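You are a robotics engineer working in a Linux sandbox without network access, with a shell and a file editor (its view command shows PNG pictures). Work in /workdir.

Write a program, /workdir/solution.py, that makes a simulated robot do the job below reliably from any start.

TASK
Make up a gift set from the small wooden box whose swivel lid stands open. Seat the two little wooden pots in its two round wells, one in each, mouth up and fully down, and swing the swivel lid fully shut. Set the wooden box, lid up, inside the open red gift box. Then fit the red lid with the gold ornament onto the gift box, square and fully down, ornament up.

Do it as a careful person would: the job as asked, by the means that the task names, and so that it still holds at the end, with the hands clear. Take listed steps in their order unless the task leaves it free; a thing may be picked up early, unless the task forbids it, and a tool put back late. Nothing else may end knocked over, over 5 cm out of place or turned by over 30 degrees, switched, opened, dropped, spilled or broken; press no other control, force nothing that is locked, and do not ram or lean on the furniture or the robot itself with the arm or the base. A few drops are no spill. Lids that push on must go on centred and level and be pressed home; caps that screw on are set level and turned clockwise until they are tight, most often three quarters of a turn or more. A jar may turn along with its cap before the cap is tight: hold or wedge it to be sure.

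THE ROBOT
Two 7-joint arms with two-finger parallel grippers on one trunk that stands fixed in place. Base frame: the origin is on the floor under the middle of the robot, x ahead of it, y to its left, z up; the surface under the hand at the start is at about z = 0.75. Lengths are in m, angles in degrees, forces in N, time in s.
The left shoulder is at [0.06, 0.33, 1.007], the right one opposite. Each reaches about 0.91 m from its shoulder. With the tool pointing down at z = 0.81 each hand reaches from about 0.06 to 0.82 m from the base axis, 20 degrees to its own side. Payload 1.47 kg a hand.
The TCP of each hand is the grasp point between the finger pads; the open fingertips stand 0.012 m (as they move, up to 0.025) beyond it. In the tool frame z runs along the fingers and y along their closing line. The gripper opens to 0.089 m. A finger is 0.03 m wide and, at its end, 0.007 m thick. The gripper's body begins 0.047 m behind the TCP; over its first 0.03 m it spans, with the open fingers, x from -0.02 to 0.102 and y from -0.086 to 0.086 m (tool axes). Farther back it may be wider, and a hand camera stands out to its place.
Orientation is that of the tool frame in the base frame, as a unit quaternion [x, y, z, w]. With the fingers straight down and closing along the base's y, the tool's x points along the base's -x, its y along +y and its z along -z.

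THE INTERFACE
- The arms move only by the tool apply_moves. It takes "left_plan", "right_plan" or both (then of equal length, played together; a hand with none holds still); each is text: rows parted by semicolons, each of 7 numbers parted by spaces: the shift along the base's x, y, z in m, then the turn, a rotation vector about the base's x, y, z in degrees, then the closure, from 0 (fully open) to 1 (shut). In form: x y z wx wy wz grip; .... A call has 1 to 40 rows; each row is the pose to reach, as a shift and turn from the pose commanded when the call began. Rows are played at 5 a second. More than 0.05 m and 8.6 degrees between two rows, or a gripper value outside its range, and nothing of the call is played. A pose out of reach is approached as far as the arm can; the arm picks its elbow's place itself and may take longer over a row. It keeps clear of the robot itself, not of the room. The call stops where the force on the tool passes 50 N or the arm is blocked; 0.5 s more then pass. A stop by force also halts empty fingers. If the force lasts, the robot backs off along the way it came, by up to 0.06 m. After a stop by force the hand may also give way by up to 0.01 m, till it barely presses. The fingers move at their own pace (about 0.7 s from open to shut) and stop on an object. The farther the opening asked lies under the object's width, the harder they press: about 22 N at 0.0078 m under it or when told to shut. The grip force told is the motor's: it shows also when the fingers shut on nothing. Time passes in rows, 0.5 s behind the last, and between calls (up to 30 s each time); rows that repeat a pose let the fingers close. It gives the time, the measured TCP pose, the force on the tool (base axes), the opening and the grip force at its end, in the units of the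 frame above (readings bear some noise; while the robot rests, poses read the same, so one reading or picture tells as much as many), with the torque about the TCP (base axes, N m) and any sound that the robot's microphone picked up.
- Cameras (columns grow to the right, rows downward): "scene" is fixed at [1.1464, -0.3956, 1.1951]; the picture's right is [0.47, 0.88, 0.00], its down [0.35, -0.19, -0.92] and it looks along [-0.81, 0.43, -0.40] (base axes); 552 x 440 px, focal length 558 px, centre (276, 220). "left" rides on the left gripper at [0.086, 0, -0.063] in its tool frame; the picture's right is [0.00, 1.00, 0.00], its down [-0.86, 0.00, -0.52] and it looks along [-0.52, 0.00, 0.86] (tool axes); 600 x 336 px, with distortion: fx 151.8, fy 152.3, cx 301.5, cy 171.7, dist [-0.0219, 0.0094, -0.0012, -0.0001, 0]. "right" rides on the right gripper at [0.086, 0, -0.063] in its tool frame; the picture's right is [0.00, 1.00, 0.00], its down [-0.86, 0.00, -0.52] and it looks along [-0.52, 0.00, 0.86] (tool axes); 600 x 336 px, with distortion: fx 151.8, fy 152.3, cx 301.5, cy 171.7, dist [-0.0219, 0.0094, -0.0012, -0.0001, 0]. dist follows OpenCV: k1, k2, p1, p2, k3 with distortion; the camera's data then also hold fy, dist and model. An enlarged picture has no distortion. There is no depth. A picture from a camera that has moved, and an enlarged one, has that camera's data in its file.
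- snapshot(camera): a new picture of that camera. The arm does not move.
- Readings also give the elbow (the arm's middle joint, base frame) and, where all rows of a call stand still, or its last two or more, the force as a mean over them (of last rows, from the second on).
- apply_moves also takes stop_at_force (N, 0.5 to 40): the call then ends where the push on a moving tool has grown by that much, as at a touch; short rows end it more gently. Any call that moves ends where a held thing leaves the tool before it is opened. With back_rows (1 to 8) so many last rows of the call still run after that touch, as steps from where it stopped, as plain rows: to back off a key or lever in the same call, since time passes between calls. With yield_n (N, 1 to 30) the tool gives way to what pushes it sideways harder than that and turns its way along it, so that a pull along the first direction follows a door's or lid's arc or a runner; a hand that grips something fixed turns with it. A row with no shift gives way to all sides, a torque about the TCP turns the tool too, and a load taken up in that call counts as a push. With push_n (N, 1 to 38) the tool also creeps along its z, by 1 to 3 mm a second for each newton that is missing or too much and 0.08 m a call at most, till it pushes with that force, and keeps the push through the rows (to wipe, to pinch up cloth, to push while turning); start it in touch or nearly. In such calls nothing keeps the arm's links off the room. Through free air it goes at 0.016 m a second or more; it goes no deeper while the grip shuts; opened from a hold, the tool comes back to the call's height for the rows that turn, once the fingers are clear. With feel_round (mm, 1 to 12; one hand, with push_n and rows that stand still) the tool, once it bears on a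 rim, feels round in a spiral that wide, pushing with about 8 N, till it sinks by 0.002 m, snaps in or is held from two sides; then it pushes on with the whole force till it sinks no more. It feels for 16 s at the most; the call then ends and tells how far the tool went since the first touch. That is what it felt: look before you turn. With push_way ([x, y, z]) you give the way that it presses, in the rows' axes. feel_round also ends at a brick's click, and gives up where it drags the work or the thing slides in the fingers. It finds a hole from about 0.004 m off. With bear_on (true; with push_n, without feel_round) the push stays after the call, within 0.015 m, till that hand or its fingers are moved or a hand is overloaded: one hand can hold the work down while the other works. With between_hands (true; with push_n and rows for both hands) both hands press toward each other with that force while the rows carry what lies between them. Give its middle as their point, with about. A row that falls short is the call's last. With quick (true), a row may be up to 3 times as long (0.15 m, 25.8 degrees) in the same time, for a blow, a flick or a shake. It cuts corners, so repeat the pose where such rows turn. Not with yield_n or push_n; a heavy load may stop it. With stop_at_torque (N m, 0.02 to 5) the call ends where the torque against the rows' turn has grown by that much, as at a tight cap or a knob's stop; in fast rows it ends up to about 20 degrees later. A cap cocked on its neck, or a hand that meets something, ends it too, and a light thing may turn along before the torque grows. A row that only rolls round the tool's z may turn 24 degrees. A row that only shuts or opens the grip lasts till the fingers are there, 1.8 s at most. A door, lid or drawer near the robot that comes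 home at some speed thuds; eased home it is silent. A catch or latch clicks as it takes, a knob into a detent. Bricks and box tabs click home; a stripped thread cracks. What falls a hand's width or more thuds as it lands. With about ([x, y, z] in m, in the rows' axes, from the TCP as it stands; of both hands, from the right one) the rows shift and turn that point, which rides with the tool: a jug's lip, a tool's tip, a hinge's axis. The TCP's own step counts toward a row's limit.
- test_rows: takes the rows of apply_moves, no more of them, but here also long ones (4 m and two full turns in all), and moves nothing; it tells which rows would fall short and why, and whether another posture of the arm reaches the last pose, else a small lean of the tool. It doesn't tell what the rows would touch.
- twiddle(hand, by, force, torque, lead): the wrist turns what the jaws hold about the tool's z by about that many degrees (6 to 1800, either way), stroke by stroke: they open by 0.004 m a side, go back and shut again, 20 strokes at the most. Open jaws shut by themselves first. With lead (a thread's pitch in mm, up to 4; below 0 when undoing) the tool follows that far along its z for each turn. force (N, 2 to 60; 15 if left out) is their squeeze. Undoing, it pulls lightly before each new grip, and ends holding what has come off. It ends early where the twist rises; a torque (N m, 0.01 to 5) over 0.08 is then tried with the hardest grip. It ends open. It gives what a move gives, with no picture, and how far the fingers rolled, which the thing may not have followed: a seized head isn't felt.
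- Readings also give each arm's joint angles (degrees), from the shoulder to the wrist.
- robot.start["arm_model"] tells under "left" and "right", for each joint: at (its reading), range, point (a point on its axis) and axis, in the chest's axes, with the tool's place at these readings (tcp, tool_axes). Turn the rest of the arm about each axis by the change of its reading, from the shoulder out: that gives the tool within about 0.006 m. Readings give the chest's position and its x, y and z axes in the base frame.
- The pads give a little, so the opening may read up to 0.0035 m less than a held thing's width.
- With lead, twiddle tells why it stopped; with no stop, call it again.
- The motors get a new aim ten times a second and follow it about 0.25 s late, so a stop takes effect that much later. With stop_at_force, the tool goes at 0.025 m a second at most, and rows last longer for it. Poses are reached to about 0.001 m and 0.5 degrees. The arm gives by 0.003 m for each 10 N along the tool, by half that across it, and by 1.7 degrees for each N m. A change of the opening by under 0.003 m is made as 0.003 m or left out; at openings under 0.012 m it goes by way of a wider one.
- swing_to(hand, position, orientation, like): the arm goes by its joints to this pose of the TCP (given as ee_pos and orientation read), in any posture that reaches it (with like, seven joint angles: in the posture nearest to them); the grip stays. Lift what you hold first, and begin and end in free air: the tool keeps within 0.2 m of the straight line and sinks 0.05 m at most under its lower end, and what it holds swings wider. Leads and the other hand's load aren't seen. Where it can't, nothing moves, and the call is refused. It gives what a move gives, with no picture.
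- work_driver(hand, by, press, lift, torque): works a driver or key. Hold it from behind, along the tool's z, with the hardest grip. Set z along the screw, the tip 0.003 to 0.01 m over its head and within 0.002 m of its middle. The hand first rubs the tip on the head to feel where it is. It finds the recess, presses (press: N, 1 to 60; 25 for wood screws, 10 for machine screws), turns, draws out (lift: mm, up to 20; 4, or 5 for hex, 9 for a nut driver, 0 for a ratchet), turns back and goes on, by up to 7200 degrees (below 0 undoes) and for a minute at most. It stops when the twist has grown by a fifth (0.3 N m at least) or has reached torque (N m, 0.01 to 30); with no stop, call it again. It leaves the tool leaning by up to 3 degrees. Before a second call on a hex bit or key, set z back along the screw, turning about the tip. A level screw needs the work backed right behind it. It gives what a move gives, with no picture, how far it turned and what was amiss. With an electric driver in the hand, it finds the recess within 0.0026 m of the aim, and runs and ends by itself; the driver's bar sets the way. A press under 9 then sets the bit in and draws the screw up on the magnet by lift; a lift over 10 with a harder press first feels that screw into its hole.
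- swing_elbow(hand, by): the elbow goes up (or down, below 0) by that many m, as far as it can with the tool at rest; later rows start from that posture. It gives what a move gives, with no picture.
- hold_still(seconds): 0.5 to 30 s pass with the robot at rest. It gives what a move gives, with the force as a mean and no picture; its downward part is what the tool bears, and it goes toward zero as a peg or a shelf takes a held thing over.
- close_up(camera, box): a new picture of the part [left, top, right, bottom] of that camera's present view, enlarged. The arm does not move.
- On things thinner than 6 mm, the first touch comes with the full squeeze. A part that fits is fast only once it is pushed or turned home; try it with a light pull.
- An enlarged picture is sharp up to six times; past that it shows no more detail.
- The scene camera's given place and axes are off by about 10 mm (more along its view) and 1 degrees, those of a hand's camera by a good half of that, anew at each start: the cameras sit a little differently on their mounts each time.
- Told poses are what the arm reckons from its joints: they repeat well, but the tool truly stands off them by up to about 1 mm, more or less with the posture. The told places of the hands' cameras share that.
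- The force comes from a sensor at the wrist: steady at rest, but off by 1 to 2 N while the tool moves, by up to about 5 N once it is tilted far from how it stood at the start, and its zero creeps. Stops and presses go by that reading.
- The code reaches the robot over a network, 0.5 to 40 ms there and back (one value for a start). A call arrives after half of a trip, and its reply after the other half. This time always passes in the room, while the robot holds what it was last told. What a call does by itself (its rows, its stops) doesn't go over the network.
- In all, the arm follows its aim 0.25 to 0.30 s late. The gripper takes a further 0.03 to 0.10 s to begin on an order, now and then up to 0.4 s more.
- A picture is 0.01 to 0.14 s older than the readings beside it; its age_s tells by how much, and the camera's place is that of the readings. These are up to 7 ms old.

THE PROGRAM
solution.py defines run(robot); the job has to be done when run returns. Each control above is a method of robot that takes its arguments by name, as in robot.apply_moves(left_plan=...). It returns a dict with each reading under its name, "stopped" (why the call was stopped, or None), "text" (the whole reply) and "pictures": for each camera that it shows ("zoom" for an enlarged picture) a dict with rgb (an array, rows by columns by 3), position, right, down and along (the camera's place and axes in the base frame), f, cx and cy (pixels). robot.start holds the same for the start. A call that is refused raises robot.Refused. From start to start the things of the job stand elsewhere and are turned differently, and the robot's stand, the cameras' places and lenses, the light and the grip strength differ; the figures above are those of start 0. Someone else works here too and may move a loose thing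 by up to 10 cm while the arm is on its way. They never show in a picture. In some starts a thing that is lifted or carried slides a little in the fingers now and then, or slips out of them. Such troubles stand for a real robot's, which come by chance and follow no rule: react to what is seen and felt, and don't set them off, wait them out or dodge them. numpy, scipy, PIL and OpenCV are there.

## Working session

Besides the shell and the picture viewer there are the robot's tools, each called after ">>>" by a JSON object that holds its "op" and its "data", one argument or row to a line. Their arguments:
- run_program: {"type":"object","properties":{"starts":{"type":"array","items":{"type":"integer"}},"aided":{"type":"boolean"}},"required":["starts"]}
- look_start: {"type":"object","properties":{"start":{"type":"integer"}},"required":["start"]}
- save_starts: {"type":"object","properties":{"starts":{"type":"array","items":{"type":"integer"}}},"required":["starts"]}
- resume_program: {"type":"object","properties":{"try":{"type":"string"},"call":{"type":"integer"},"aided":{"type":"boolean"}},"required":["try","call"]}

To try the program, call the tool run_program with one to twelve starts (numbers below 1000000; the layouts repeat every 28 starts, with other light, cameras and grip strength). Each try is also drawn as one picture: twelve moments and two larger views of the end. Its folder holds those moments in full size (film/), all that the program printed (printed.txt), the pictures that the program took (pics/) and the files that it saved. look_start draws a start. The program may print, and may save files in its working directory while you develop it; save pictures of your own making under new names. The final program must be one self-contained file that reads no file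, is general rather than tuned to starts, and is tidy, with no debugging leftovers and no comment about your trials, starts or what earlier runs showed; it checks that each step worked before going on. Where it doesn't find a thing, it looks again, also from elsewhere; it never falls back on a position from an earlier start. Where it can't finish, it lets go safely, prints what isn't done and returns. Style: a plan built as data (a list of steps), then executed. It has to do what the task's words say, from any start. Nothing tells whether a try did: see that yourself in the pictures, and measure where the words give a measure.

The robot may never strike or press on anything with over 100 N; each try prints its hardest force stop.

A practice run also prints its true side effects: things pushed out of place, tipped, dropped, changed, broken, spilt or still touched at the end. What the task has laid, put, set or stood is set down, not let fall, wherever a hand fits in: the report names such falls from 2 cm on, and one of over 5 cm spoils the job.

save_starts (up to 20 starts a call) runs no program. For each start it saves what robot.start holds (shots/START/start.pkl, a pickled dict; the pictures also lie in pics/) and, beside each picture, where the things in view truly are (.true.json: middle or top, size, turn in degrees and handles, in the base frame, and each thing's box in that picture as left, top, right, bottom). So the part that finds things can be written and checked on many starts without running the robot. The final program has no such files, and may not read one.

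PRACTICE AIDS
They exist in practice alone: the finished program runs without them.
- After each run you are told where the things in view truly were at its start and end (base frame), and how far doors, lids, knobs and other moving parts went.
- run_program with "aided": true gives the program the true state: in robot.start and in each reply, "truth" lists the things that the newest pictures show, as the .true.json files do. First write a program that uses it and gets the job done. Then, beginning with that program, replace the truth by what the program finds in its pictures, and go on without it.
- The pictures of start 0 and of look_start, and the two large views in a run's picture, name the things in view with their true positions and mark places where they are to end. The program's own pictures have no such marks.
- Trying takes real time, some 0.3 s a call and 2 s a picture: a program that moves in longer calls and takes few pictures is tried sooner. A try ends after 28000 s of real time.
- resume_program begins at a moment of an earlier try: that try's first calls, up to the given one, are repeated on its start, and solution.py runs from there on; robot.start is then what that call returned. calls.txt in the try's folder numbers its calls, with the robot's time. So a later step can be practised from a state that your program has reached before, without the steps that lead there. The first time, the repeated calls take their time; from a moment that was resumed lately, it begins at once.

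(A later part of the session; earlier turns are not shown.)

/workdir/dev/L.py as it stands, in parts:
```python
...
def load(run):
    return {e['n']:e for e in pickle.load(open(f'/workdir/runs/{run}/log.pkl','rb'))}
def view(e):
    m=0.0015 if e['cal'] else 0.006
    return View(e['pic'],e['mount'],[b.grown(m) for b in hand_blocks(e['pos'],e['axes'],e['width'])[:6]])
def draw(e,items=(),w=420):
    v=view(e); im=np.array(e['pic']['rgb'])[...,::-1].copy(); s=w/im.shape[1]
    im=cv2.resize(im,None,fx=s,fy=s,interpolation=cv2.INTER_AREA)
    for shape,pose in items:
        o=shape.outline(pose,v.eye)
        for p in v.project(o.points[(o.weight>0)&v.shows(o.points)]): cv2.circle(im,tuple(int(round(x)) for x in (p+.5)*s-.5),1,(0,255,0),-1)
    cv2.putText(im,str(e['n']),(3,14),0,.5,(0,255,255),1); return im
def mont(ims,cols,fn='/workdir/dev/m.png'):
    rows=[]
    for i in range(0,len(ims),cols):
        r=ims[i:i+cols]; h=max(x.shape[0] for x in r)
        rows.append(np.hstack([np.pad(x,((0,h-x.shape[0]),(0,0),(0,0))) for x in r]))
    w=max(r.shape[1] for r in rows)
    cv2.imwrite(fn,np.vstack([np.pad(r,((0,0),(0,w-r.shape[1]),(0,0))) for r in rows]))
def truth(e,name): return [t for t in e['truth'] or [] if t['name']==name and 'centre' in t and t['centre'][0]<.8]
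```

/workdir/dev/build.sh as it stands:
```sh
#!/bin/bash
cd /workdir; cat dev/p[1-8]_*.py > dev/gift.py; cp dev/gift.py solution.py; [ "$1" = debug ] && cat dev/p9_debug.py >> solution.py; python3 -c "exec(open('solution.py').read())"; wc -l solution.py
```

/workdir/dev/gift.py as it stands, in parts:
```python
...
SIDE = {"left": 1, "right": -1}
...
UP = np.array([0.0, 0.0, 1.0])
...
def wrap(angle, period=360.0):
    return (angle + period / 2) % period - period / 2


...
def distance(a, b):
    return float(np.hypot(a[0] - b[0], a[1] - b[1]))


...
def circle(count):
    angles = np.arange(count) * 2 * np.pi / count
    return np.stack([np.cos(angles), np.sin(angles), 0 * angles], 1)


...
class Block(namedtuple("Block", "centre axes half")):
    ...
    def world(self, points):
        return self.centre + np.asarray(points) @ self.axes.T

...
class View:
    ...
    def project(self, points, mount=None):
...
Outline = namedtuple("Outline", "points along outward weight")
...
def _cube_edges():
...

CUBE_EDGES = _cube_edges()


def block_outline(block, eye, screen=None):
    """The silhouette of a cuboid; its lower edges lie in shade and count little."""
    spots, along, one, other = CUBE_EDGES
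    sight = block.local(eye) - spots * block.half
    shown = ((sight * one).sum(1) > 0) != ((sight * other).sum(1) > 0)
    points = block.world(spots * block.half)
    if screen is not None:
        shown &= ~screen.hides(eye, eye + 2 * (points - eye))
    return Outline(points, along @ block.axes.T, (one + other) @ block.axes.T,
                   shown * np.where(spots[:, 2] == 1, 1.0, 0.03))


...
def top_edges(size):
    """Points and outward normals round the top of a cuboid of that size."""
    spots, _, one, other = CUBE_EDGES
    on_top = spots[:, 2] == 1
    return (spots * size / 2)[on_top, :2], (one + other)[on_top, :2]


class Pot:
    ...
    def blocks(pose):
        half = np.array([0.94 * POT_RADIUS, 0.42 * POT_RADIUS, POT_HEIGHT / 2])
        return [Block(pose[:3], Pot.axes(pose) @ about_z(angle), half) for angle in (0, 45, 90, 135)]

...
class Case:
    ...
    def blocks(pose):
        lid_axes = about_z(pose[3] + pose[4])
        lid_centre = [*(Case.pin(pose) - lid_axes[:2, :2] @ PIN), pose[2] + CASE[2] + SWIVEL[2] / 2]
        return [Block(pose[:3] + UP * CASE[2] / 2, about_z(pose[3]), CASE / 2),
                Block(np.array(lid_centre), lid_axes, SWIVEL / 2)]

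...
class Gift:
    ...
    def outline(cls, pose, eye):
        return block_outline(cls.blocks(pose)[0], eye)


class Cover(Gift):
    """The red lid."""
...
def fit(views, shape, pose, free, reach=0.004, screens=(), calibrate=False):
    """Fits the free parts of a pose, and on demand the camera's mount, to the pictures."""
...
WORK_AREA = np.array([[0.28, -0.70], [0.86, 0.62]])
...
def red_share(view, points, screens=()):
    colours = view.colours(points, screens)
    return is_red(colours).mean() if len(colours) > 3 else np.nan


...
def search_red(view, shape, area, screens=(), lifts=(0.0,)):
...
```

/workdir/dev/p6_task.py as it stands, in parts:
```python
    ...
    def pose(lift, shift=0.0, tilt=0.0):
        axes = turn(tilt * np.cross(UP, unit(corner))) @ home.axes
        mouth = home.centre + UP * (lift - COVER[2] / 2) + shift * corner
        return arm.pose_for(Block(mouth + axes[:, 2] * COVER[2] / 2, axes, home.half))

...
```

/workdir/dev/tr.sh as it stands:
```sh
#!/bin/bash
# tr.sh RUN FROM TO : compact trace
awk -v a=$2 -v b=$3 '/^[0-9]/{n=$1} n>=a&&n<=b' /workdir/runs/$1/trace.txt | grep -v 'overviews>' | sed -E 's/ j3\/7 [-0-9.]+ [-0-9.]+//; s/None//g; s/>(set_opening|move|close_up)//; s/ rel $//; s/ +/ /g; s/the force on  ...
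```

>>> {"op": "run_program", "data": {
  "starts": [0,2,3,1],
  "aided": true
}}

```text
start 0: the program ran to its end; ended at 389 s after 244 calls; force stops 0; side effects: none; picture: runs/022_start0/film.png
truly, at the start (base frame, m): wooden pot middle [0.471, -0.08, 0.758], turned 67.0 degrees; pin end well top [0.557, -0.254, 0.752], turned 66.0 degrees; wooden pot middle [0.593, -0.143, 0.758], turned 8.0 degrees; free end well top [0.575, -0.212, 0.752], turned 66.0 degrees; swivel lid middle [0.523, -0.306, 0.78], turned to 120.0 degrees (shut 0.0, open 135.0); filled wooden box middle [0.566, -0.233, 0.763], turned 66.0 degrees; red gift box top [0.62, -0.02, 0.753], turned 90.0 degrees; red gift box lid middle [0.651, 0.239, 0.777], turned 45.0 degrees; red gift box middle [0.62, -0.02, 0.77], turned 90.0 degrees; wrapped parcel middle [0.813, 0.092, 0.801], turned 89.0 degrees; wrapped parcel middle [0.81, -0.015, 0.801], turned 91.0 degrees; wrapped parcel middle [0.811, 0.09, 0.767], turned 89.0 degrees; wrapped parcel middle [0.806, -0.131, 0.834], turned 92.0 degrees; wrapped parcel middle [0.81, -0.017, 0.767], turned 90.0 degrees; wrapped parcel middle [0.806, -0.13, 0.801], turned 92.0 degrees
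truly, at the end (base frame, m): pin end well top [0.623, -0.046, 0.756], turned 90.0 degrees; swivel lid middle [0.623, -0.023, 0.784], turned to 0.1 degrees (shut 0.0, open 135.0); filled wooden box middle [0.623, -0.023, 0.767], turned 90.0 degrees; red gift box top [0.622, -0.024, 0.753], turned 90.0 degrees; red gift box lid middle [0.623, -0.024, 0.783], turned -89.0 degrees; cut sheet of wrapping foil middle [0.53, -0.8, 0.75], its own corners [[0.624, -0.875, 0.751], [0.616, -0.715, 0.751], [0.436, -0.725, 0.75], [0.445, -0.884, 0.75]], 100% lying open
truly, parts that move: swivel lid turns from 0 (shut) to 135 (open) degrees: 120 at the start, -0 to 120 on the way, 0.1 at the end; swivel lid turns from 0 (shut) to 135 (open) degrees: 120 at the start, 120 to 120 on the way, 120 at the end; swivel lid turns from 0 (shut) to 135 (open) degrees: 0 at the start, 0 to 0 on the way, 0 at the end
fit the red lid on the gift box: the red lid slipped out of the fingers
fit the red lid on the gift box: the left hand fell short of its aim
set down the red lid: the red lid met something on its way down
set down the red lid: the red lid met something on its way down
fit the red lid on the gift box: the red lid is not where it was
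fit the red lid on the gift box: the fingers met something on their way down
fit the red lid on the gift box: the gift box is not where it was
The gift set is made up.
cpu 51

start 2: the program ran to its end; ended at 220 s after 137 calls; force stops 0; side effects: none; picture: runs/022_start2/film.png
truly, at the start (base frame, m): wooden pot middle [0.499, -0.38, 0.758], turned -105.0 degrees; pin end well top [0.618, -0.225, 0.752], turned 55.0 degrees; wooden pot middle [0.655, -0.33, 0.758], turned 6.0 degrees; free end well top [0.644, -0.188, 0.752], turned 55.0 degrees; swivel lid middle [0.574, -0.269, 0.78], turned to 120.0 degrees (shut 0.0, open 135.0); filled wooden box middle [0.631, -0.207, 0.763], turned 55.0 degrees; red gift box top [0.62, 0.03, 0.753], turned 90.0 degrees; red gift box lid middle [0.538, 0.288, 0.777], turned -174.0 degrees; red gift box middle [0.62, 0.03, 0.77], turned 90.0 degrees; wrapped parcel middle [0.806, -0.081, 0.834], turned 92.0 degrees; wrapped parcel middle [0.81, 0.035, 0.801], turned 91.0 degrees; wrapped parcel middle [0.806, -0.08, 0.801], turned 92.0 degrees; wrapped parcel middle [0.813, 0.142, 0.801], turned 89.0 degrees; wrapped parcel middle [0.81, 0.033, 0.767], turned 90.0 degrees; wrapped parcel middle [0.804, -0.079, 0.767], turned 93.0 degrees; wrapped parcel middle [0.811, 0.14, 0.767], turned 89.0 degrees
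truly, at the end (base frame, m): pin end well top [0.62, 0.008, 0.756], turned 90.0 degrees; free end well top [0.62, 0.054, 0.756], turned 90.0 degrees; swivel lid middle [0.62, 0.031, 0.784], turned to 0.0 degrees (shut 0.0, open 135.0); filled wooden box middle [0.62, 0.031, 0.767], turned 90.0 degrees; red gift box top [0.621, 0.03, 0.753], turned 90.0 degrees; red gift box lid middle [0.621, 0.029, 0.783], turned 90.0 degrees; cut sheet of wrapping foil middle [0.53, -0.75, 0.75], its own corners [[0.624, -0.825, 0.751], [0.616, -0.665, 0.751], [0.436, -0.675, 0.75], [0.445, -0.834, 0.75]], 100% lying open
truly, parts that move: swivel lid turns from 0 (shut) to 135 (open) degrees: 120 at the start, 0 to 120 on the way, 0 at the end; swivel lid turns from 0 (shut) to 135 (open) degrees: 120 at the start, 120 to 120 on the way, 120 at the end; swivel lid turns from 0 (shut) to 135 (open) degrees: 0 at the start, 0 to 0 on the way, 0 at the end; swivel lid turns from 0 (shut) to 135 (open) degrees: 4.2 at the start, 4.2 to 4.2 on the way, 4.2 at the end
swing the swivel lid shut: the right hand fell short of its aim
The gift set is made up.
cpu 30

start 3: the program ran to its end; ended at 277 s after 164 calls; force stops 0; side effects: none; picture: runs/022_start3/film.png
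truly, at the start (base frame, m): wooden pot middle [0.557, -0.217, 0.758], turned 87.0 degrees; pin end well top [0.658, -0.198, 0.752], turned -51.0 degrees; wooden pot middle [0.447, 0.125, 0.758], turned 27.0 degrees; free end well top [0.686, -0.234, 0.752], turned -51.0 degrees; swivel lid middle [0.628, -0.144, 0.78], turned to 120.0 degrees (shut 0.0, open 135.0); filled wooden box middle [0.672, -0.216, 0.763], turned -51.0 degrees; red gift box top [0.62, 0.08, 0.753], turned 90.0 degrees; red gift box lid middle [0.523, 0.308, 0.777], turned -85.0 degrees; red gift box middle [0.62, 0.08, 0.77], turned 90.0 degrees; wrapped parcel middle [0.816, -0.237, 0.868], turned 93.0 degrees; wrapped parcel middle [0.809, -0.134, 0.834], turned 92.0 degrees; wrapped parcel middle [0.815, -0.238, 0.834], turned 93.0 degrees
truly, at the end (base frame, m): pin end well top [0.599, 0.081, 0.756], turned 0.0 degrees; free end well top [0.644, 0.081, 0.756], turned 0.0 degrees; swivel lid middle [0.621, 0.081, 0.784], turned to 0.0 degrees (shut 0.0, open 135.0); filled wooden box middle [0.621, 0.081, 0.767], turned 0.0 degrees; red gift box top [0.621, 0.08, 0.753], turned 90.0 degrees; red gift box lid middle [0.622, 0.079, 0.783], turned -90.0 degrees; cut sheet of wrapping foil middle [0.53, -0.7, 0.75], its own corners [[0.624, -0.775, 0.751], [0.616, -0.615, 0.751], [0.436, -0.625, 0.75], [0.445, -0.784, 0.75]], 100% lying open
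truly, parts that move: swivel lid turns from 0 (shut) to 135 (open) degrees: 120 at the start, -0 to 120 on the way, 0 at the end; swivel lid turns from 0 (shut) to 135 (open) degrees: 120 at the start, 120 to 120 on the way, 120 at the end; swivel lid turns from 0 (shut) to 135 (open) degrees: 0 at the start, 0 to 0 on the way, 0 at the end; swivel lid turns from 0 (shut) to 135 (open) degrees: -0 at the start, -0 to -0 on the way, -0 at the end; swivel lid turns from 0 (shut) to 135 (open) degrees: -0 at the start, -0 to -0 on the way, -0 at the end
seat a pot in the other well: the fingers did not close on the pot
swing the swivel lid shut: the right hand fell short of its aim
The gift set is made up.
cpu 45

start 1: the program ran to its end; ended at 249 s after 150 calls; force stops 0; side effects: none; picture: runs/022_start1/film.png
truly, at the start (base frame, m): wooden pot middle [0.512, -0.313, 0.758], turned -160.0 degrees; pin end well top [0.49, -0.234, 0.752], turned 149.0 degrees; wooden pot middle [0.592, -0.335, 0.758], turned -48.0 degrees; free end well top [0.451, -0.21, 0.752], turned 149.0 degrees; swivel lid middle [0.537, -0.274, 0.78], turned to 120.0 degrees (shut 0.0, open 135.0); filled wooden box middle [0.47, -0.222, 0.763], turned 149.0 degrees; red gift box top [0.62, 0.03, 0.753], turned 90.0 degrees; red gift box lid middle [0.547, 0.37, 0.777], turned -122.0 degrees; red gift box middle [0.62, 0.03, 0.77], turned 90.0 degrees; cut sheet of wrapping foil middle [0.53, -0.75, 0.75], its own corners [[0.624, -0.825, 0.751], [0.616, -0.665, 0.751], [0.436, -0.675, 0.75], [0.445, -0.834, 0.75]], 100% lying open; wrapped parcel middle [0.816, -0.287, 0.868], turned 93.0 degrees; wrapped parcel middle [0.815, -0.288, 0.834], turned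 93.0 degrees
truly, at the end (base frame, m): pin end well top [0.644, 0.03, 0.756], turned -180.0 degrees; free end well top [0.598, 0.03, 0.756], turned -180.0 degrees; swivel lid middle [0.621, 0.03, 0.784], turned to 0.0 degrees (shut 0.0, open 135.0); filled wooden box middle [0.621, 0.03, 0.767], turned -180.0 degrees; red gift box top [0.62, 0.03, 0.753], turned 90.0 degrees; red gift box lid middle [0.621, 0.03, 0.783], turned -90.0 degrees; cut sheet of wrapping foil middle [0.53, -0.75, 0.75], its own corners [[0.624, -0.825, 0.751], [0.616, -0.665, 0.751], [0.436, -0.675, 0.75], [0.445, -0.834, 0.75]], 100% lying open
truly, parts that move: swivel lid turns from 0 (shut) to 135 (open) degrees: 120 at the start, 0 to 120.1 on the way, 0 at the end; swivel lid turns from 0 (shut) to 135 (open) degrees: 120 at the start, 120 to 120 on the way, 120 at the end; swivel lid turns from 0 (shut) to 135 (open) degrees: 0 at the start, 0 to 0 on the way, 0 at the end; swivel lid turns from 0 (shut) to 135 (open) degrees: 0.2 at the start, 0.2 to 0.2 on the way, 0.2 at the end
swing the swivel lid shut: the right hand fell short of its aim
The gift set is made up.
cpu 31
```

```bash
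cd /workdir; grep -n "fit_cover" runs/022_start0/trace.txt | head -1; dev/tr.sh 022_start0 105 244 | grep -v "fit Gift.* 0\.[0-5]. \|fit Cover.* 0\.[0-5]. " | sed 's/fit_cover>//' | cut -c1-140 | head -150
```

```text
164:110 170.8 fit_cover>approach>travel [0.6625, 0.2276, 0.8725] yaw 44.7 w 0.0384 j3/7 9.3 -122.3
110 170.8 approach>travel [0.6625, 0.2276, 0.8725] yaw 44.7 w 0.0384
111 close_up approach>look_at_cover>look_at_red
 fit Cover [0.6524 0.2329 0.7883] [314.6 0. 0. ] 0.62 60 d [-9.8 4.4 0. ] 
112 174.8 approach>travel [0.653, 0.2333, 0.8734] yaw 134.5 w 0.0384
113 178.4 descend>feel [0.652, 0.233, 0.8151] yaw 134.5 w 0.0384
114 180.3 grip>pinch [0.652, 0.2331, 0.8151] yaw 134.5 w 0.0236
115 181.7 approach>travel>rise [0.6522, 0.2329, 0.8623] yaw 134.5 w 0.0236
116 183.8 approach>travel [0.6205, 0.0131, 0.8615] yaw 89.8 w 0.0144 stopped in row 8 (left hand): the held thing left the tool; the command
117 184.8 approach>travel>check_load [0.3302, -0.5199, 1.0198] yaw -95.3 w 0.0888
 T wooden pot (0.622, 0.004, 0.765) 26.0 0 
 T swivel lid (0.62, -0.019, 0.784) 0.1
 T filled wooden box (0.62, -0.019, 0.767) 90.0 0 
 T red gift box lid (0.613, 0.067, 0.797) 7.0 14 
 T red gift box (0.619, -0.02, 0.77) 90.0 0 
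124 201.1 approach>travel [0.6147, 0.0701, 0.8928] yaw 7.0 w 0.0384
125 close_up approach>look_at_cover>look_at_red
 fit Cover [0.6085 0.0769 0.8065] [ 97.4 -24.5 -2.5] 0.75 73 d [-5.9 8.6 -0.8] 
126 205.4 descend>feel [0.6126, 0.0674, 0.8384] yaw 7.0 w 0.0384
127 207.3 grip>pinch [0.6127, 0.0675, 0.8385] yaw 7.0 w 0.0232
128 208.4 approach>travel>rise [0.6124, 0.068, 0.8724] yaw 7.0 w 0.0232
129 211.4 approach>travel [0.6302, 0.0133, 0.8865] yaw 89.8 w 0.0224
130 close_up approach>sight_cover_and_gift
 T wooden pot (0.622, -0.045, 0.765) 62.0 0 rel [ 58.3 8.4 121.5]
 T wooden pot (0.622, 0.003, 0.765) 26.0 0 rel [ 10.3 8.5 121.5]
 T swivel lid (0.62, -0.02, 0.784) 0.1 rel [ 33.3 10.4 102.5]
 T filled wooden box (0.62, -0.02, 0.767) 91.0 0 rel [ 33.3 10.4 119.5]
 T red gift box lid (0.637, 0.014, 0.844) 90.0 19 rel [-0.7 -6.7 42.5]
 T red gift box (0.62, -0.021, 0.77) 91.0 0 rel [ 34.3 10.4 116.5]
 fit Cover [0.5805 0.0143 0.8418] [ 89.2 0.5 -12.8] 0.60 55 d [-48.5 0. -13.7] 
 fit Cover [0.6339 0.0136 0.855 ] [ 89.6 0. -19.4] 0.99 91 d [ 5. -0.7 -0.4] 
 fit Gift [ 0.6208 -0.0221 0.79 ] [90.8 0. 0. ] 1.00 34 d [-0.1 -1.9 0. ] 
 fit Gift [ 0.617 -0.0261 0.79 ] [180.8 0. 0. ] 0.88 38 d [-3.9 -6. 0. ] 
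131 213.1 lower_cover [0.6275, -0.0111, 0.8733] yaw 90.3 w 0.0224 left hand out of reach, approached as far as the arm can: row 4 (row 4: th
132 215.8 empty_hands>put_aside>travel [0.6272, 0.1692, 0.8918] yaw 90.3 w 0.0224
133 216.6 empty_hands>put_aside>stand_load [0.6273, 0.1688, 0.8914] yaw 90.3 w 0.0224
134 220.1 empty_hands>put_aside>stand_load>feel [0.6281, 0.169, 0.844] yaw 90.4 w 0.0224 stopped in row 15 (left hand): FORCE
135 221.1 empty_hands>put_aside>stand_load>feel>check_load [0.3301, -0.5199, 1.0198] yaw -95.3 w 0.0888
136 222.2 empty_hands>put_aside>travel>rise [0.6276, 0.169, 0.8727] yaw 90.4 w 0.0224
137 223.2 empty_hands>put_aside>travel [0.6281, 0.169, 0.8926] yaw 90.4 w 0.0224
138 223.9 empty_hands>put_aside>stand_load [0.6279, 0.1691, 0.892] yaw 90.4 w 0.0224
139 227.4 empty_hands>put_aside>stand_load>feel [0.6278, 0.169, 0.8438] yaw 90.4 w 0.0224 stopped in row 15 (left hand): FORCE
140 228.4 empty_hands>put_aside>stand_load>feel>check_load [0.3301, -0.5199, 1.0198] yaw -95.3 w 0.0888
 T red gift box lid (0.644, 0.17, 0.777) 90.0 0 rel [-109.7 110.8 192.9]
147 243.8 approach>travel [0.6516, 0.1707, 0.8923] yaw 90.7 w 0.038
148 close_up approach>look_at_cover>look_at_red
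149 snapshot approach>look_at_cover>look_at_red>snapshot
150 244.8 empty_hands>put_aside>travel [0.6514, 0.1706, 0.8929] yaw 90.7 w 0.038
151 245.6 empty_hands>put_aside>stand_load [0.6514, 0.1707, 0.8928] yaw 90.7 w 0.038
152 249.6 empty_hands>put_aside>stand_load>feel [0.6518, 0.1708, 0.8259] yaw 90.7 w 0.038
153 251.2 empty_hands>put_aside>stand_load>feel [0.652, 0.1706, 0.8225] yaw 90.7 w 0.038 stopped in row 6 (left hand): FORCE
154 252.2 empty_hands>put_aside>stand_load>feel>check_load [0.3301, -0.5199, 1.0198] yaw -95.3 w 0.0888
155 253.2 empty_hands>put_aside>stand_load>release [0.652, 0.1706, 0.8226] yaw 90.7 w 0.038
156 254.4 empty_hands>put_aside>stand_load>release [0.652, 0.1706, 0.8226] yaw 90.7 w 0.048
157 255.3 empty_hands>put_aside>stand_load>rise [0.6519, 0.1705, 0.845] yaw 90.7 w 0.048
164 269.3 approach>travel [0.653, 0.1635, 0.8676] yaw 90.5 w 0.038
165 close_up approach>look_at_cover>look_at_red
 fit Cover [0.6458 0.1646 0.7826] [ 1.801e+02 3.000e-01 -1.000e-01] 0.64 60 d [-6.3 1. 0. ] 
166 272.6 approach>travel [0.6459, 0.1646, 0.8681] yaw -179.9 w 0.038
167 276.5 descend>feel [0.6464, 0.1645, 0.8128] yaw -180.0 w 0.038 stopped in row 15 (left hand): FORCE
174 293.4 approach>travel [0.6509, 0.17, 0.8693] yaw 91.1 w 0.038
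175 close_up approach>look_at_cover>look_at_red
 fit Cover [0.6484 0.1647 0.7847] [180.1 0.3 0.9] 0.62 60 d [-2. -6.8 0. ] 
176 296.6 approach>travel [0.6482, 0.1648, 0.8702] yaw 179.9 w 0.038
177 300.2 descend>feel [0.6485, 0.1656, 0.8126] yaw 179.8 w 0.0384
178 301.6 grip>pinch [0.6487, 0.1656, 0.8135] yaw 179.9 w 0.0236
179 303.1 approach>travel>rise [0.6487, 0.1656, 0.8646] yaw 179.8 w 0.0236
180 306.3 approach>travel [0.6217, 0.0122, 0.8652] yaw 90.5 w 0.0236
181 close_up approach>sight_cover_and_gift
 T red gift box lid (0.621, 0.017, 0.829) 1.0 0 rel [-4.6 0.8 36.2]
 fit Cover [0.6149 0.0195 0.8437] [91.1 0.4 -5. ] 0.91 94 d [-6. 6.9 7.2] 
 fit Cover [0.6151 0.0195 0.8437] [91.1 0.3 -4.9] 0.91 94 d [-5.8 6.9 7.2] 
 fit Gift [ 0.6207 -0.0224 0.79 ] [90.8 0. 0. ] 1.00 39 d [-0.1 -0.3 0. ] 
 fit Gift [ 0.6166 -0.0265 0.79 ] [180.8 0. 0. ] 0.87 40 d [-4.2 -4.4 0. ] 
182 307.5 lower_cover [0.629, -0.0298, 0.858] yaw 90.2 w 0.0236
183 308.9 lower_cover>feel [0.6287, -0.0304, 0.8554] yaw 90.2 w 0.0236 stopped in row 4 (left hand): FORCE
184 309.9 lower_cover>feel>check_load [0.3301, -0.5199, 1.0198] yaw -95.3 w 0.0888
185 310.8 approach>travel>rise [0.6282, -0.0301, 0.8636] yaw 90.2 w 0.0236
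186 312.0 approach>travel [0.6292, 0.0044, 0.8643] yaw 90.2 w 0.0236
187 close_up approach>sight_cover_and_gift
 T wooden pot (0.622, 0.002, 0.765) 26.0 0 rel [ 2.1 6.6 99.3]
 T swivel lid (0.621, -0.021, 0.784) 0.1 rel [25.2 7.8 80.4]
 T filled wooden box (0.621, -0.021, 0.767) 91.0 0 rel [25.1 7.7 97.4]
 T red gift box lid (0.63, 0.008, 0.826) 5.0 4 rel [-3.7 -1. 38.3]
 T red gift box (0.62, -0.022, 0.77) 91.0 0 rel [26.1 8.7 94.4]
 fit Cover [0.6071 0.0038 0.8529] [ 93.2 -1.9 -10.5] 0.66 61 d [-15.2 -7.8 10.1] 
 fit Cover [0.652 0.0136 0.8474] [95.2 -1.7 12.2] 0.88 87 d [29.7 2. 4.6] 
 fit Gift [ 0.6208 -0.0229 0.79 ] [90.6 0. 0. ] 1.00 35 d [ 0.1 -0.5 0. ] 
 fit Gift [ 0.6168 -0.0269 0.79 ] [180.6 0. 0. ] 0.91 40 d [-3.9 -4.5 0. ] 
188 312.8 approach>travel>rise [0.6295, 0.0048, 0.8686] yaw 90.2 w 0.0236
189 313.8 approach>travel [0.5967, 0.0037, 0.8685] yaw 85.6 w 0.0236
190 close_up approach>sight_cover_and_gift
 T red gift box lid (0.598, 0.008, 0.83) 1.0 4 rel [-4.2 -1.1 38.5]
 fit Cover [0.5881 0.0112 0.8452] [ 90.7 -0.1 -11.1] 0.91 93 d [-32.1 -0. -6.5] 
 fit Gift [ 0.6213 -0.0227 0.79 ] [90.7 0. 0. ] 1.00 36 d [0.5 0.2 0. ] 
 fit Gift [ 0.6176 -0.0267 0.79 ] [180.7 0. 0. ] 0.89 39 d [-3.2 -3.8 0. ] 
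191 314.6 approach>travel>rise [0.5969, 0.0037, 0.8717] yaw 85.6 w 0.0236
192 315.6 approach>travel [0.6372, 0.0032, 0.8755] yaw 85.5 w 0.0236
193 close_up approach>sight_cover_and_gift
 T red gift box lid (0.639, 0.007, 0.837) 1.0 4 rel [-4.2 -1.7 38.5]
 fit Cover [0.5998 0.0099 0.8408] [90.5 -0.4 -4.2] 0.73 74 d [-28.7 -0.5 -11.3] 
194 snapshot approach>sight_cover_and_gift>look_at_gift>look_at_red>snapshot
195 317.3 approach>travel [0.5482, 0.0519, 0.8637] yaw 85.1 w 0.0236
196 close_up approach>sight_cover_and_gift
 T red gift box lid (0.55, 0.056, 0.825) 0.0 4 rel [-4.5 -1.5 38.7]
 fit Cover [0.5494 0.0438 0.8407] [90.2 -0.8 -4.3] 0.72 73 d [-0.9 1.6 -0.1] 
 fit Cover [0.5494 0.0438 0.8407] [90.2 -0.8 -4.3] 0.72 73 d [-0.9 1.6 -0.1] 
197 snapshot approach>sight_cover_and_gift>look_at_gift>look_at_red>snapshot
198 319.6 empty_hands>put_aside>travel [0.5478, 0.2119, 0.8651] yaw 85.1 w 0.0236
199 320.4 empty_hands>put_aside>stand_load [0.5481, 0.2119, 0.8651] yaw 85.1 w 0.0236
200 323.4 empty_hands>put_aside>stand_load>feel [0.5489, 0.2116, 0.8212] yaw 85.1 w 0.0236
201 325.2 empty_hands>put_aside>stand_load>feel [0.5484, 0.2121, 0.8146] yaw 85.1 w 0.0236 stopped in row 6 (left hand): FORCE
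202 326.2 empty_hands>put_aside>stand_load>feel>check_load [0.3301, -0.5199, 1.0198] yaw -95.3 w 0.0888
203 327.1 empty_hands>put_aside>stand_load>release [0.5486, 0.2121, 0.8146] yaw 85.1 w 0.0256
204 328.3 empty_hands>put_aside>stand_load>release [0.5486, 0.2121, 0.8146] yaw 85.1 w 0.0335
205 329.3 empty_hands>put_aside>stand_load>rise [0.5487, 0.2118, 0.8457] yaw 85.1 w 0.0335
 T red gift box lid (0.548, 0.216, 0.777) 0.0 0 
212 346.2 approach>travel [0.5503, 0.2151, 0.8729] yaw 179.5 w 0.038
213 close_up approach>look_at_cover>look_at_red
 fit Cover [0.5494 0.2154 0.7885] [1.802e+02 1.000e-01 1.000e-01] 1.00 99 d [-0.1 -0.1 0. ] 
 fit Cover [0.5534 0.2195 0.7885] [2.702e+02 1.000e-01 1.000e-01] 0.61 59 d [3.9 4. 0. ] 
214 349.8 descend>feel [0.5497, 0.2153, 0.8154] yaw 180.0 w 0.038
215 351.0 grip>pinch [0.5496, 0.2153, 0.8153] yaw 180.0 w 0.0236
216 352.3 approach>travel>rise [0.5493, 0.2152, 0.8626] yaw 180.0 w 0.0236
217 355.5 approach>travel [0.5466, 0.0416, 0.8624] yaw 90.2 w 0.0236
218 close_up approach>sight_cover_and_gift
 T red gift box lid (0.547, 0.043, 0.821) -88.0 3 rel [-1.4 -0.3 41.4]
 fit Cover [0.548 0.0416 0.832 ] [92.3 0.2 -2.4] 1.00 103 d [ 1.2 -0.2 -3.6] 
 fit Cover [0.548 0.0416 0.832 ] [92.3 0.2 -2.4] 1.00 103 d [ 1.2 -0.2 -3.6] 
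219 snapshot approach>sight_cover_and_gift>look_at_gift>look_at_red>snapshot
220 356.6 approach>travel>rise [0.5465, 0.0419, 0.8688] yaw 90.3 w 0.0236
221 358.0 approach>travel [0.6214, 0.011, 0.869] yaw 88.5 w 0.0236
222 close_up approach>sight_cover_and_gift
 T red gift box lid (0.623, 0.012, 0.827) -87.0 6 rel [-1. -1.5 42. ]
 fit Cover [0.6235 0.0106 0.8385] [92.5 0.1 -6. ] 1.00 101 d [ 0.6 -0.3 -0.1] 
 fit Cover [0.6234 0.0106 0.8385] [92.5 0.1 -6. ] 1.00 101 d [ 0.6 -0.3 -0.1] 
 fit Gift [ 0.6216 -0.0231 0.79 ] [90.7 0. 0. ] 1.00 33 d [0.6 0. 0. ] 
 fit Gift [ 0.6178 -0.0271 0.79 ] [180.7 0. 0. ] 0.90 38 d [-3.1 -4. 0. ] 
223 359.2 lower_cover [0.6229, -0.0232, 0.8672] yaw 86.6 w 0.0236
224 361.9 lower_cover>feel [0.623, -0.0232, 0.8585] yaw 86.6 w 0.0236 stopped in row 11 (left hand): FORCE
225 362.9 lower_cover>feel>check_load [0.3302, -0.5196, 1.02] yaw -95.3 w 0.0888
226 363.8 approach>travel>rise [0.6229, -0.0229, 0.8721] yaw 86.6 w 0.0236
227 365.0 approach>travel [0.6245, 0.0119, 0.8745] yaw 86.7 w 0.0236
228 close_up approach>sight_cover_and_gift
 T filled wooden box (0.621, -0.021, 0.767) 90.0 0 rel [ 33.2 1.7 107.4]
 T red gift box lid (0.627, 0.013, 0.833) -89.0 6 rel [-1.2 -2.4 41.5]
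 fit Gift [ 0.6216 -0.023 0.79 ] [90.6 0. 0. ] 1.00 34 d [-0.1 0.1 0. ] 
 fit Gift [ 0.6255 -0.0269 0.79 ] [180.6 0. 0. ] 0.90 38 d [ 3.9 -3.8 0. ] 
229 366.1 lower_cover [0.6167, -0.0166, 0.8706] yaw 86.7 w 0.0236
230 368.4 lower_cover>feel [0.6167, -0.0172, 0.8605] yaw 86.6 w 0.0236
231 370.7 lower_cover>feel [0.6226, -0.0237, 0.8604] yaw 86.2 w 0.0236
```

```bash
cd /workdir; dev/tr.sh 022_start2 0 200 | grep -A3 "shut_case>descend" | head -20; dev/tr.sh 022_start2 0 200 | grep -B1 -A4 "shut_case \["
```

```text
65 96.1 shut_case>descend [0.5823, -0.2699, 0.8449] yaw 174.6 w 0.0619
66 99.2 shut_case>descend>feel [0.5829, -0.2691, 0.8001] yaw 174.7 w 0.0619
67 100.6 shut_case>pinch [0.583, -0.2691, 0.8003] yaw 174.7 w 0.0481
68 105.8 shut_case [0.6289, -0.2156, 0.8006] yaw 49.6 w 0.0481
69 107.4 shut_case [0.6287, -0.2157, 0.8006] yaw 49.5 w 0.0619
67 100.6 shut_case>pinch [0.583, -0.2691, 0.8003] yaw 174.7 w 0.0481
68 105.8 shut_case [0.6289, -0.2156, 0.8006] yaw 49.6 w 0.0481
69 107.4 shut_case [0.6287, -0.2157, 0.8006] yaw 49.5 w 0.0619
70 108.6 shut_case>rise [0.6275, -0.214, 0.8414] yaw 49.5 w 0.0619
 T wooden pot (0.622, -0.227, 0.761) -105.0 0 
 T wooden pot (0.656, -0.194, 0.761) -34.0 0 
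 T swivel lid (0.635, -0.209, 0.78) 4.2
```

```bash
cd /workdir; dev/tr.sh 022_start0 232 244 | sed 's/fit_cover>//' | cut -c1-130; cd dev; cat > t7.py <<'E'
from L import *
E=load('022_start0'); ims=[]
for n,e in E.items():
    if 'survey_red_things' in e['st'] and n<175:
        v=view(e); F=[search_red(v,s,WORK_AREA) for s in (Gift,Cover)]; t=truth(e,'red gift box lid')
        print(n,[f and (np.round(f.pose[:4],3).tolist(),round(f.share,2),f.count) for f in F],t and (t[0]['centre'],t[0]['yaw']))
        if t:
            f=fit([v],Cover,np.array([*t[0]['centre'][:2],.7883,t[0]['yaw'],0,0]),[0,1,3],.005); b=Cover.blocks(f.pose)[0]
            print('   ',round(f.share,2),f.count,[round(red_share(v,b.world((circle(24)*k+UP)*b.half)),2) for k in(.7,.9)])
        if len(ims)<2: ims.append(draw(e,[(s,f.pose) for s,f in zip((Gift,Cover),F) if f],600))
mont(ims,2)
E
python3 t7.py
```

```text
232 371.7 lower_cover>feel [0.6222, -0.0223, 0.8606] yaw 86.1 w 0.0236
233 373.5 lower_cover>feel [0.6247, -0.0243, 0.855] yaw 86.4 w 0.0236
234 375.9 lower_cover>feel [0.6243, -0.0248, 0.8303] yaw 86.4 w 0.0236
235 377.9 lower_cover>feel [0.6245, -0.0249, 0.8251] yaw 86.4 w 0.0236 stopped in row 8 (left hand): FORCE
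236 378.9 lower_cover>feel>check_load [0.3302, -0.5196, 1.02] yaw -95.3 w 0.0888
237 381.1 feel [0.6248, -0.0251, 0.825] yaw 86.4 w 0.0236 stopped in row 8 (left hand): FORCE
238 382.1 feel>check_load [0.3302, -0.5196, 1.02] yaw -95.3 w 0.0888
239 383.1 release [0.6246, -0.025, 0.8241] yaw 86.4 w 0.0256
240 384.2 release [0.6246, -0.025, 0.8241] yaw 86.4 w 0.0396
241 385.4 rise [0.6246, -0.0249, 0.8714] yaw 86.4 w 0.0396
242 close_up look_at_cover>look_at_red
 T wooden pot (0.625, -0.048, 0.765) 61.0 0 
 T wooden pot (0.625, 0.0, 0.765) 26.0 0 
 T swivel lid (0.623, -0.023, 0.784) 0.1
 T filled wooden box (0.623, -0.023, 0.767) 90.0 0 
 T red gift box lid (0.623, -0.024, 0.783) -89.0 0 
 T red gift box (0.622, -0.024, 0.77) 90.0 0 
 fit Cover [ 0.6238 -0.0253 0.7948] [90.4 0. 0.1] 1.00 98 d [ 2.3 -2.3 0.8] 
 fit Cover [ 0.6238 -0.0126 0.788 ] [ 1.805e+02 -1.000e-01 2.000e-01] 0.64 56 d [ 2.3 10.4 -6. ] 
243 386.6 park>rise [0.6244, -0.0254, 0.9189] yaw 86.4 w 0.0396
244 389.2 park>swing [0.3295, 0.5198, 1.0203] yaw 94.9 w 0.0396
107 [([0.621, -0.02, 0.79, 89.777], 0.67, 79), ([0.652, 0.238, 0.788, 44.627], 0.76, 79)] ([0.651, 0.239, 0.777], 45.0)
    0.76 79 [np.float64(1.0), np.float64(1.0)]
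109 [None, ([0.662, 0.228, 0.788, 224.521], 0.74, 82)] ([0.651, 0.239, 0.777], 45.0)
    0.64 72 [np.float64(1.0), np.float64(1.0)]
121 [None, None] ([0.613, 0.067, 0.797], 7.0)
    0.41 53 [np.float64(1.0), np.float64(1.0)]
123 [None, None] ([0.613, 0.067, 0.797], 7.0)
    0.13 17 [np.float64(0.88), np.float64(1.0)]
144 [([0.648, 0.138, 0.79, 90.619], 0.67, 75), None] ([0.644, 0.17, 0.777], 90.0)
    0.54 60 [np.float64(1.0), np.float64(1.0)]
146 [None, None] ([0.644, 0.17, 0.777], 90.0)
    0.47 55 [np.float64(1.0), np.float64(1.0)]
161 [None, None] ([0.644, 0.17, 0.777], 90.0)
    0.5 55 [np.float64(1.0), np.float64(1.0)]
163 [None, None] ([0.644, 0.17, 0.777], 90.0)
    0.47 56 [np.float64(1.0), np.float64(1.0)]
171 [([0.62, -0.022, 0.79, 90.812], 0.61, 72), None] ([0.644, 0.17, 0.777], 90.0)
    0.49 54 [np.float64(1.0), np.float64(1.0)]
173 [None, None] ([0.644, 0.17, 0.777], 90.0)
    0.43 51 [np.float64(1.0), np.float64(1.0)]
```

View /workdir/dev/m.png

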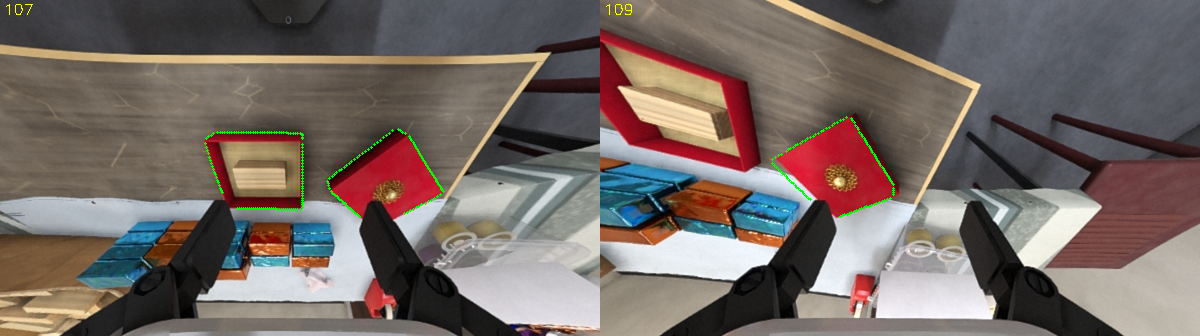

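```bash
cd /workdir/dev; cat > t7.py <<'E'
from L import *
np.set_printoptions(suppress=True,linewidth=150)
for r in('022_start0','022_start2','022_start3'):
  E=load(r); ims=[]
  for n,e in E.items():
    if 'survey_red_things' in e['st'] and n<150:
        v=view(e); t=truth(e,'red gift box lid')
        if t and t[0]['tilt']==0:
            p=np.array([*t[0]['centre'][:2],.7883,t[0]['yaw'],0,0]); o=[]
            for q in(0,90):
                f=fit([v],Cover,p+(0,0,0,q,0,0),[0,1,3],.008); g=fit([v],Cover,p+(0,0,0,q,0,0),range(6),.008); o+=[round(f.share,2),round(g.share,2),np.round((g.pose-p)*([1e3]*3+[1]*3),1)]
            print(r,n,*o)
            if r=='022_start0' and n in(109,146):
                im=draw(e,[(Cover,p)],1800); c=(v.project(p[:3])*3).astype(int); ims.append(im[max(c[1]-230,0):c[1]+230,max(c[0]-260,0):c[0]+260])
  if ims: mont(ims,2); print({k:v for k,v in e['pic'].items() if k!='rgb'}, E[109]['pic']['dist'],E[109]['mount'])
E
python3 t7.py
```

```text
022_start0 107 0.76 0.77 [ 2.7  0.5 -0.4 -0.2 -0.1  0.8] 0.45 0.6 [ 17.7  14.5 -12.2  89.8   0.    0.8]
022_start0 109 0.64 0.88 [ 5.8 -2.7 -2.7  0.6  1.4  1. ] 0.42 0.62 [-7.1  3.8  7.8 91.4  2.5  1.2]
022_start0 144 0.54 0.93 [ 7.5  1.3 -3.6  0.9  0.3  1.1] 0.39 0.7 [-7.4 -3.8  7.2 91.4  0.7  1.7]
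022_start0 146 0.47 0.88 [ 7.6 -6.6 -6.4  0.5  0.2 -0.1] 0.43 0.69 [-6.5 -0.7  3.9 89.8 -0.4  0.7]
{'position': array([ 0.6265, -0.1119,  0.9355]), 'right': array([-0.9927,  0.0616,  0.1037]), 'down': array([0.1063, 0.8527, 0.5114]), 'along': array([-0.0569,  0.5187, -0.853 ]), 'f': 227.2, 'cx': 344.1, 'cy': 214.6, 'age_s': 0.033} [-0.0219  0.0094 -0.0012 -0.0001  0.    ] [ 0.0023998   0.00384907  0.00578777 -0.46774877 -0.07950949 -0.12631679]
022_start2 115 0.47 0.89 [ 3.6  8.2 -6.5 -0.7 -1.1 -0.9] 0.47 0.64 [-0.1 -7.6  4.1 88.6 -1.8 -1.5]
022_start2 117 1.0 1.0 [ 1.2  0.  -0.2  0.1 -0.2 -0.3] 0.47 0.66 [ 13.7   0.5 -12.   90.1  -0.2  -0.3]
022_start3 142 0.65 0.94 [-0.1  6.2 -2.3 -0.7 -0.8 -0.4] 0.5 0.75 [-4.9  0.9  1.3 90.8  1.3  1. ]
022_start3 144 1.0 1.0 [-0.8  1.6  0.3 -0.2 -0.1  0.1] 0.5 0.79 [-11.9   0.2  11.6  89.9  -0.1   0.1]
```

View /workdir/dev/m.png

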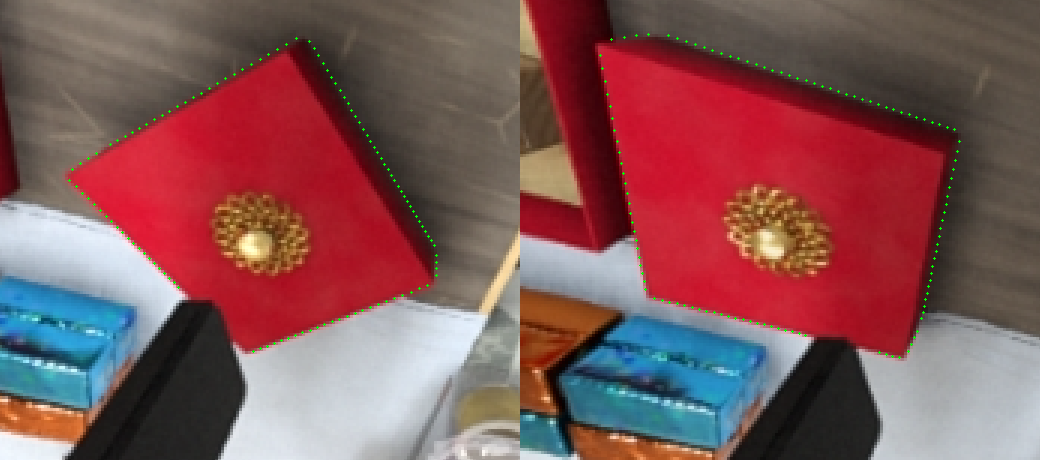

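```bash
cd /workdir; python3 - <<'E'
import sys; sys.path.insert(0,'dev'); from ed import *
sub(2,'''        return block_outline(cls.blocks(pose)[0], eye)
''','''        """The top's edges; those that are seen against the box's own side count little."""
        edge = Outline(*(part[ON_TOP] for part in block_outline(cls.blocks(pose)[0], eye)))
        return edge._replace(outward=edge.outward * (1, 1, 0), weight=np.maximum(edge.weight, 0.1))
''')
sub(2,'CUBE_EDGES = _cube_edges()\n','CUBE_EDGES = _cube_edges()\nON_TOP = CUBE_EDGES[0, :, 2] == 1\n')
sub(2,'np.where(spots[:, 2] == 1, 1.0, 0.03)','np.where(ON_TOP, 1.0, 0.03)')
sub(2,'''    on_top = spots[:, 2] == 1
    return (spots * size / 2)[on_top, :2], (one + other)[on_top, :2]''','''    return (spots * size / 2)[ON_TOP, :2], (one + other)[ON_TOP, :2]''')
E
dev/build.sh debug; cd dev; cat > t7.py <<'E'
from L import *
import glob
np.set_printoptions(suppress=True,linewidth=150)
for r in sorted(glob.glob('/workdir/runs/022*/log.pkl')+glob.glob('/workdir/runs/014_start[45]/log.pkl')):
  r=r.split('/')[3]; E=load(r); o=[]
  for h in SIDE:
    es=[e for e in E.values() if e['st'][-2:]==['calibrate','close_up'] and e['hand']==h]
    if es:
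        t=truth(es[0],'red gift box')[0]; f=fit([view(e) for e in es],Gift,np.array([*t['centre'][:2],.79,t['yaw'],0,0]),[0,1,3],.024,calibrate=True)
        print(r,h,round(f.share,2),np.round((f.mount-E[[n for n in E if n>es[-1]['n']][0]]['mount'])*([1e3]*3+[1]*3),2),np.round((f.pose[:2]-t['centre'][:2])*1e3,1))
  for n,e in E.items():
    if 'overviews' in e['st']:
        v=view(e); s=''
        for sh,nm in((Gift,'red gift box'),(Cover,'red gift box lid'))[:1+e['cal']]:
            t=truth(e,nm); f=search_red(v,sh,WORK_AREA,lifts=(0.,) if e['cal'] else (.002,))
            s+=' -' if not f else ' %.2f%s'%(f.share,'' if t and distance(f.pose,t[0]['centre'])<(.004 if e['cal'] else .02) and abs(wrap(f.pose[3]-t[0]['yaw'],180))<3 else '!%d'%(1e3*distance(f.pose,t[0]['centre']) if t else -1))
        o.append(('' if e['cal'] else 'u')+s)
  print('  ',' |'.join(o))
E
python3 t7.py
```

```text
1661 solution.py
014_start4 right 0.94 [ 0.02  0.08  0.02  0.02 -0.01  0.01] [ 0.7 -1.1]
   u 0.93 |u 0.73!16 |u - | 0.70 1.00 | - 1.00 | - - | 0.66 1.00 | - 1.00 | - -
014_start5 right 0.95 [-0.02  0.05  0.02  0.01  0.   -0.01] [-0.2 -0.2]
   u 0.93!26 |u 0.79!22 |u - | 0.70 0.78!14 | - 0.97 | - - | 0.62 0.98 | 0.64!7 0.98 | - - | 0.78 0.98 | 1.00 - | - - | 0.65 0.90 | - - | 0.87!-1 -
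022_start0 left 0.96 [-0.03  0.1   0.03  0.02  0.01 -0.  ] [ 0.8 -0.8]
022_start0 right 0.93 [ 0. -0. -0. -0.  0. -0.] [-0.6  0.8]
   u 0.86!27 |u 0.70!25 |u 0.76!-1 | 0.67 0.99 | - 0.75!4 | 0.61!-1 - |u 0.92 |u 0.84!26 | 0.65 1.00 | - 1.00 | - - | - - | 0.64!156 1.00 | - 0.90 | 0.64!156 0.94 | - 0.75 | 0.62!156 0.98 | - 0.90 | 0.63!260 0.93 | 0.61!262 1.00
022_start1 left 0.92 [-0.02  0.03  0.01  0.01  0.   -0.  ] [-1.1  0.1]
022_start1 right 0.86 [ 0.01  0.02  0.01  0.01 -0.    0.  ] [-1.   0.3]
   u 0.92!24 |u 0.92!722 |u - | 0.70 1.00 | 0.96!719 0.89 | - 0.65!387 | 0.70 0.99 | - - | - - |u 0.91 |u 0.74 | 0.70 1.00 | - 0.99
022_start2 left 0.9 [-0.04  0.06  0.01  0.01  0.01 -0.01] [ 0.8 -0.2]
022_start2 right 0.91 [-0.01  0.02  0.01  0.    0.   -0.  ] [-1.5  0.7]
   u 0.92!26 |u 0.92!722 |u - | 0.70 0.61 | - 0.99 | - - | 0.70 0.70 | 0.61!121 0.98 | 0.73!-1 - |u 0.93 |u 0.73!20 | 0.70 1.00 | - 1.00
022_start3 left 0.97 [ 0.01 -0.01 -0.   -0.   -0.    0.  ] [-0.7  1.4]
022_start3 right 0.86 [ 0.02  0.04  0.01  0.01 -0.01  0.01] [0.3 0. ]
   u 0.93!23 |u 0.79!29 |u 0.93!-1 | 0.70 0.92 | 0.71!728 1.00 | - - | 0.70 1.00 | 0.85!730 - | 0.73!-1 - | 0.70 1.00 | 0.85!729 - | 0.72!-1 - |u 0.75!19 |u 0.74!23 | 0.70 1.00 | - 1.00
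```

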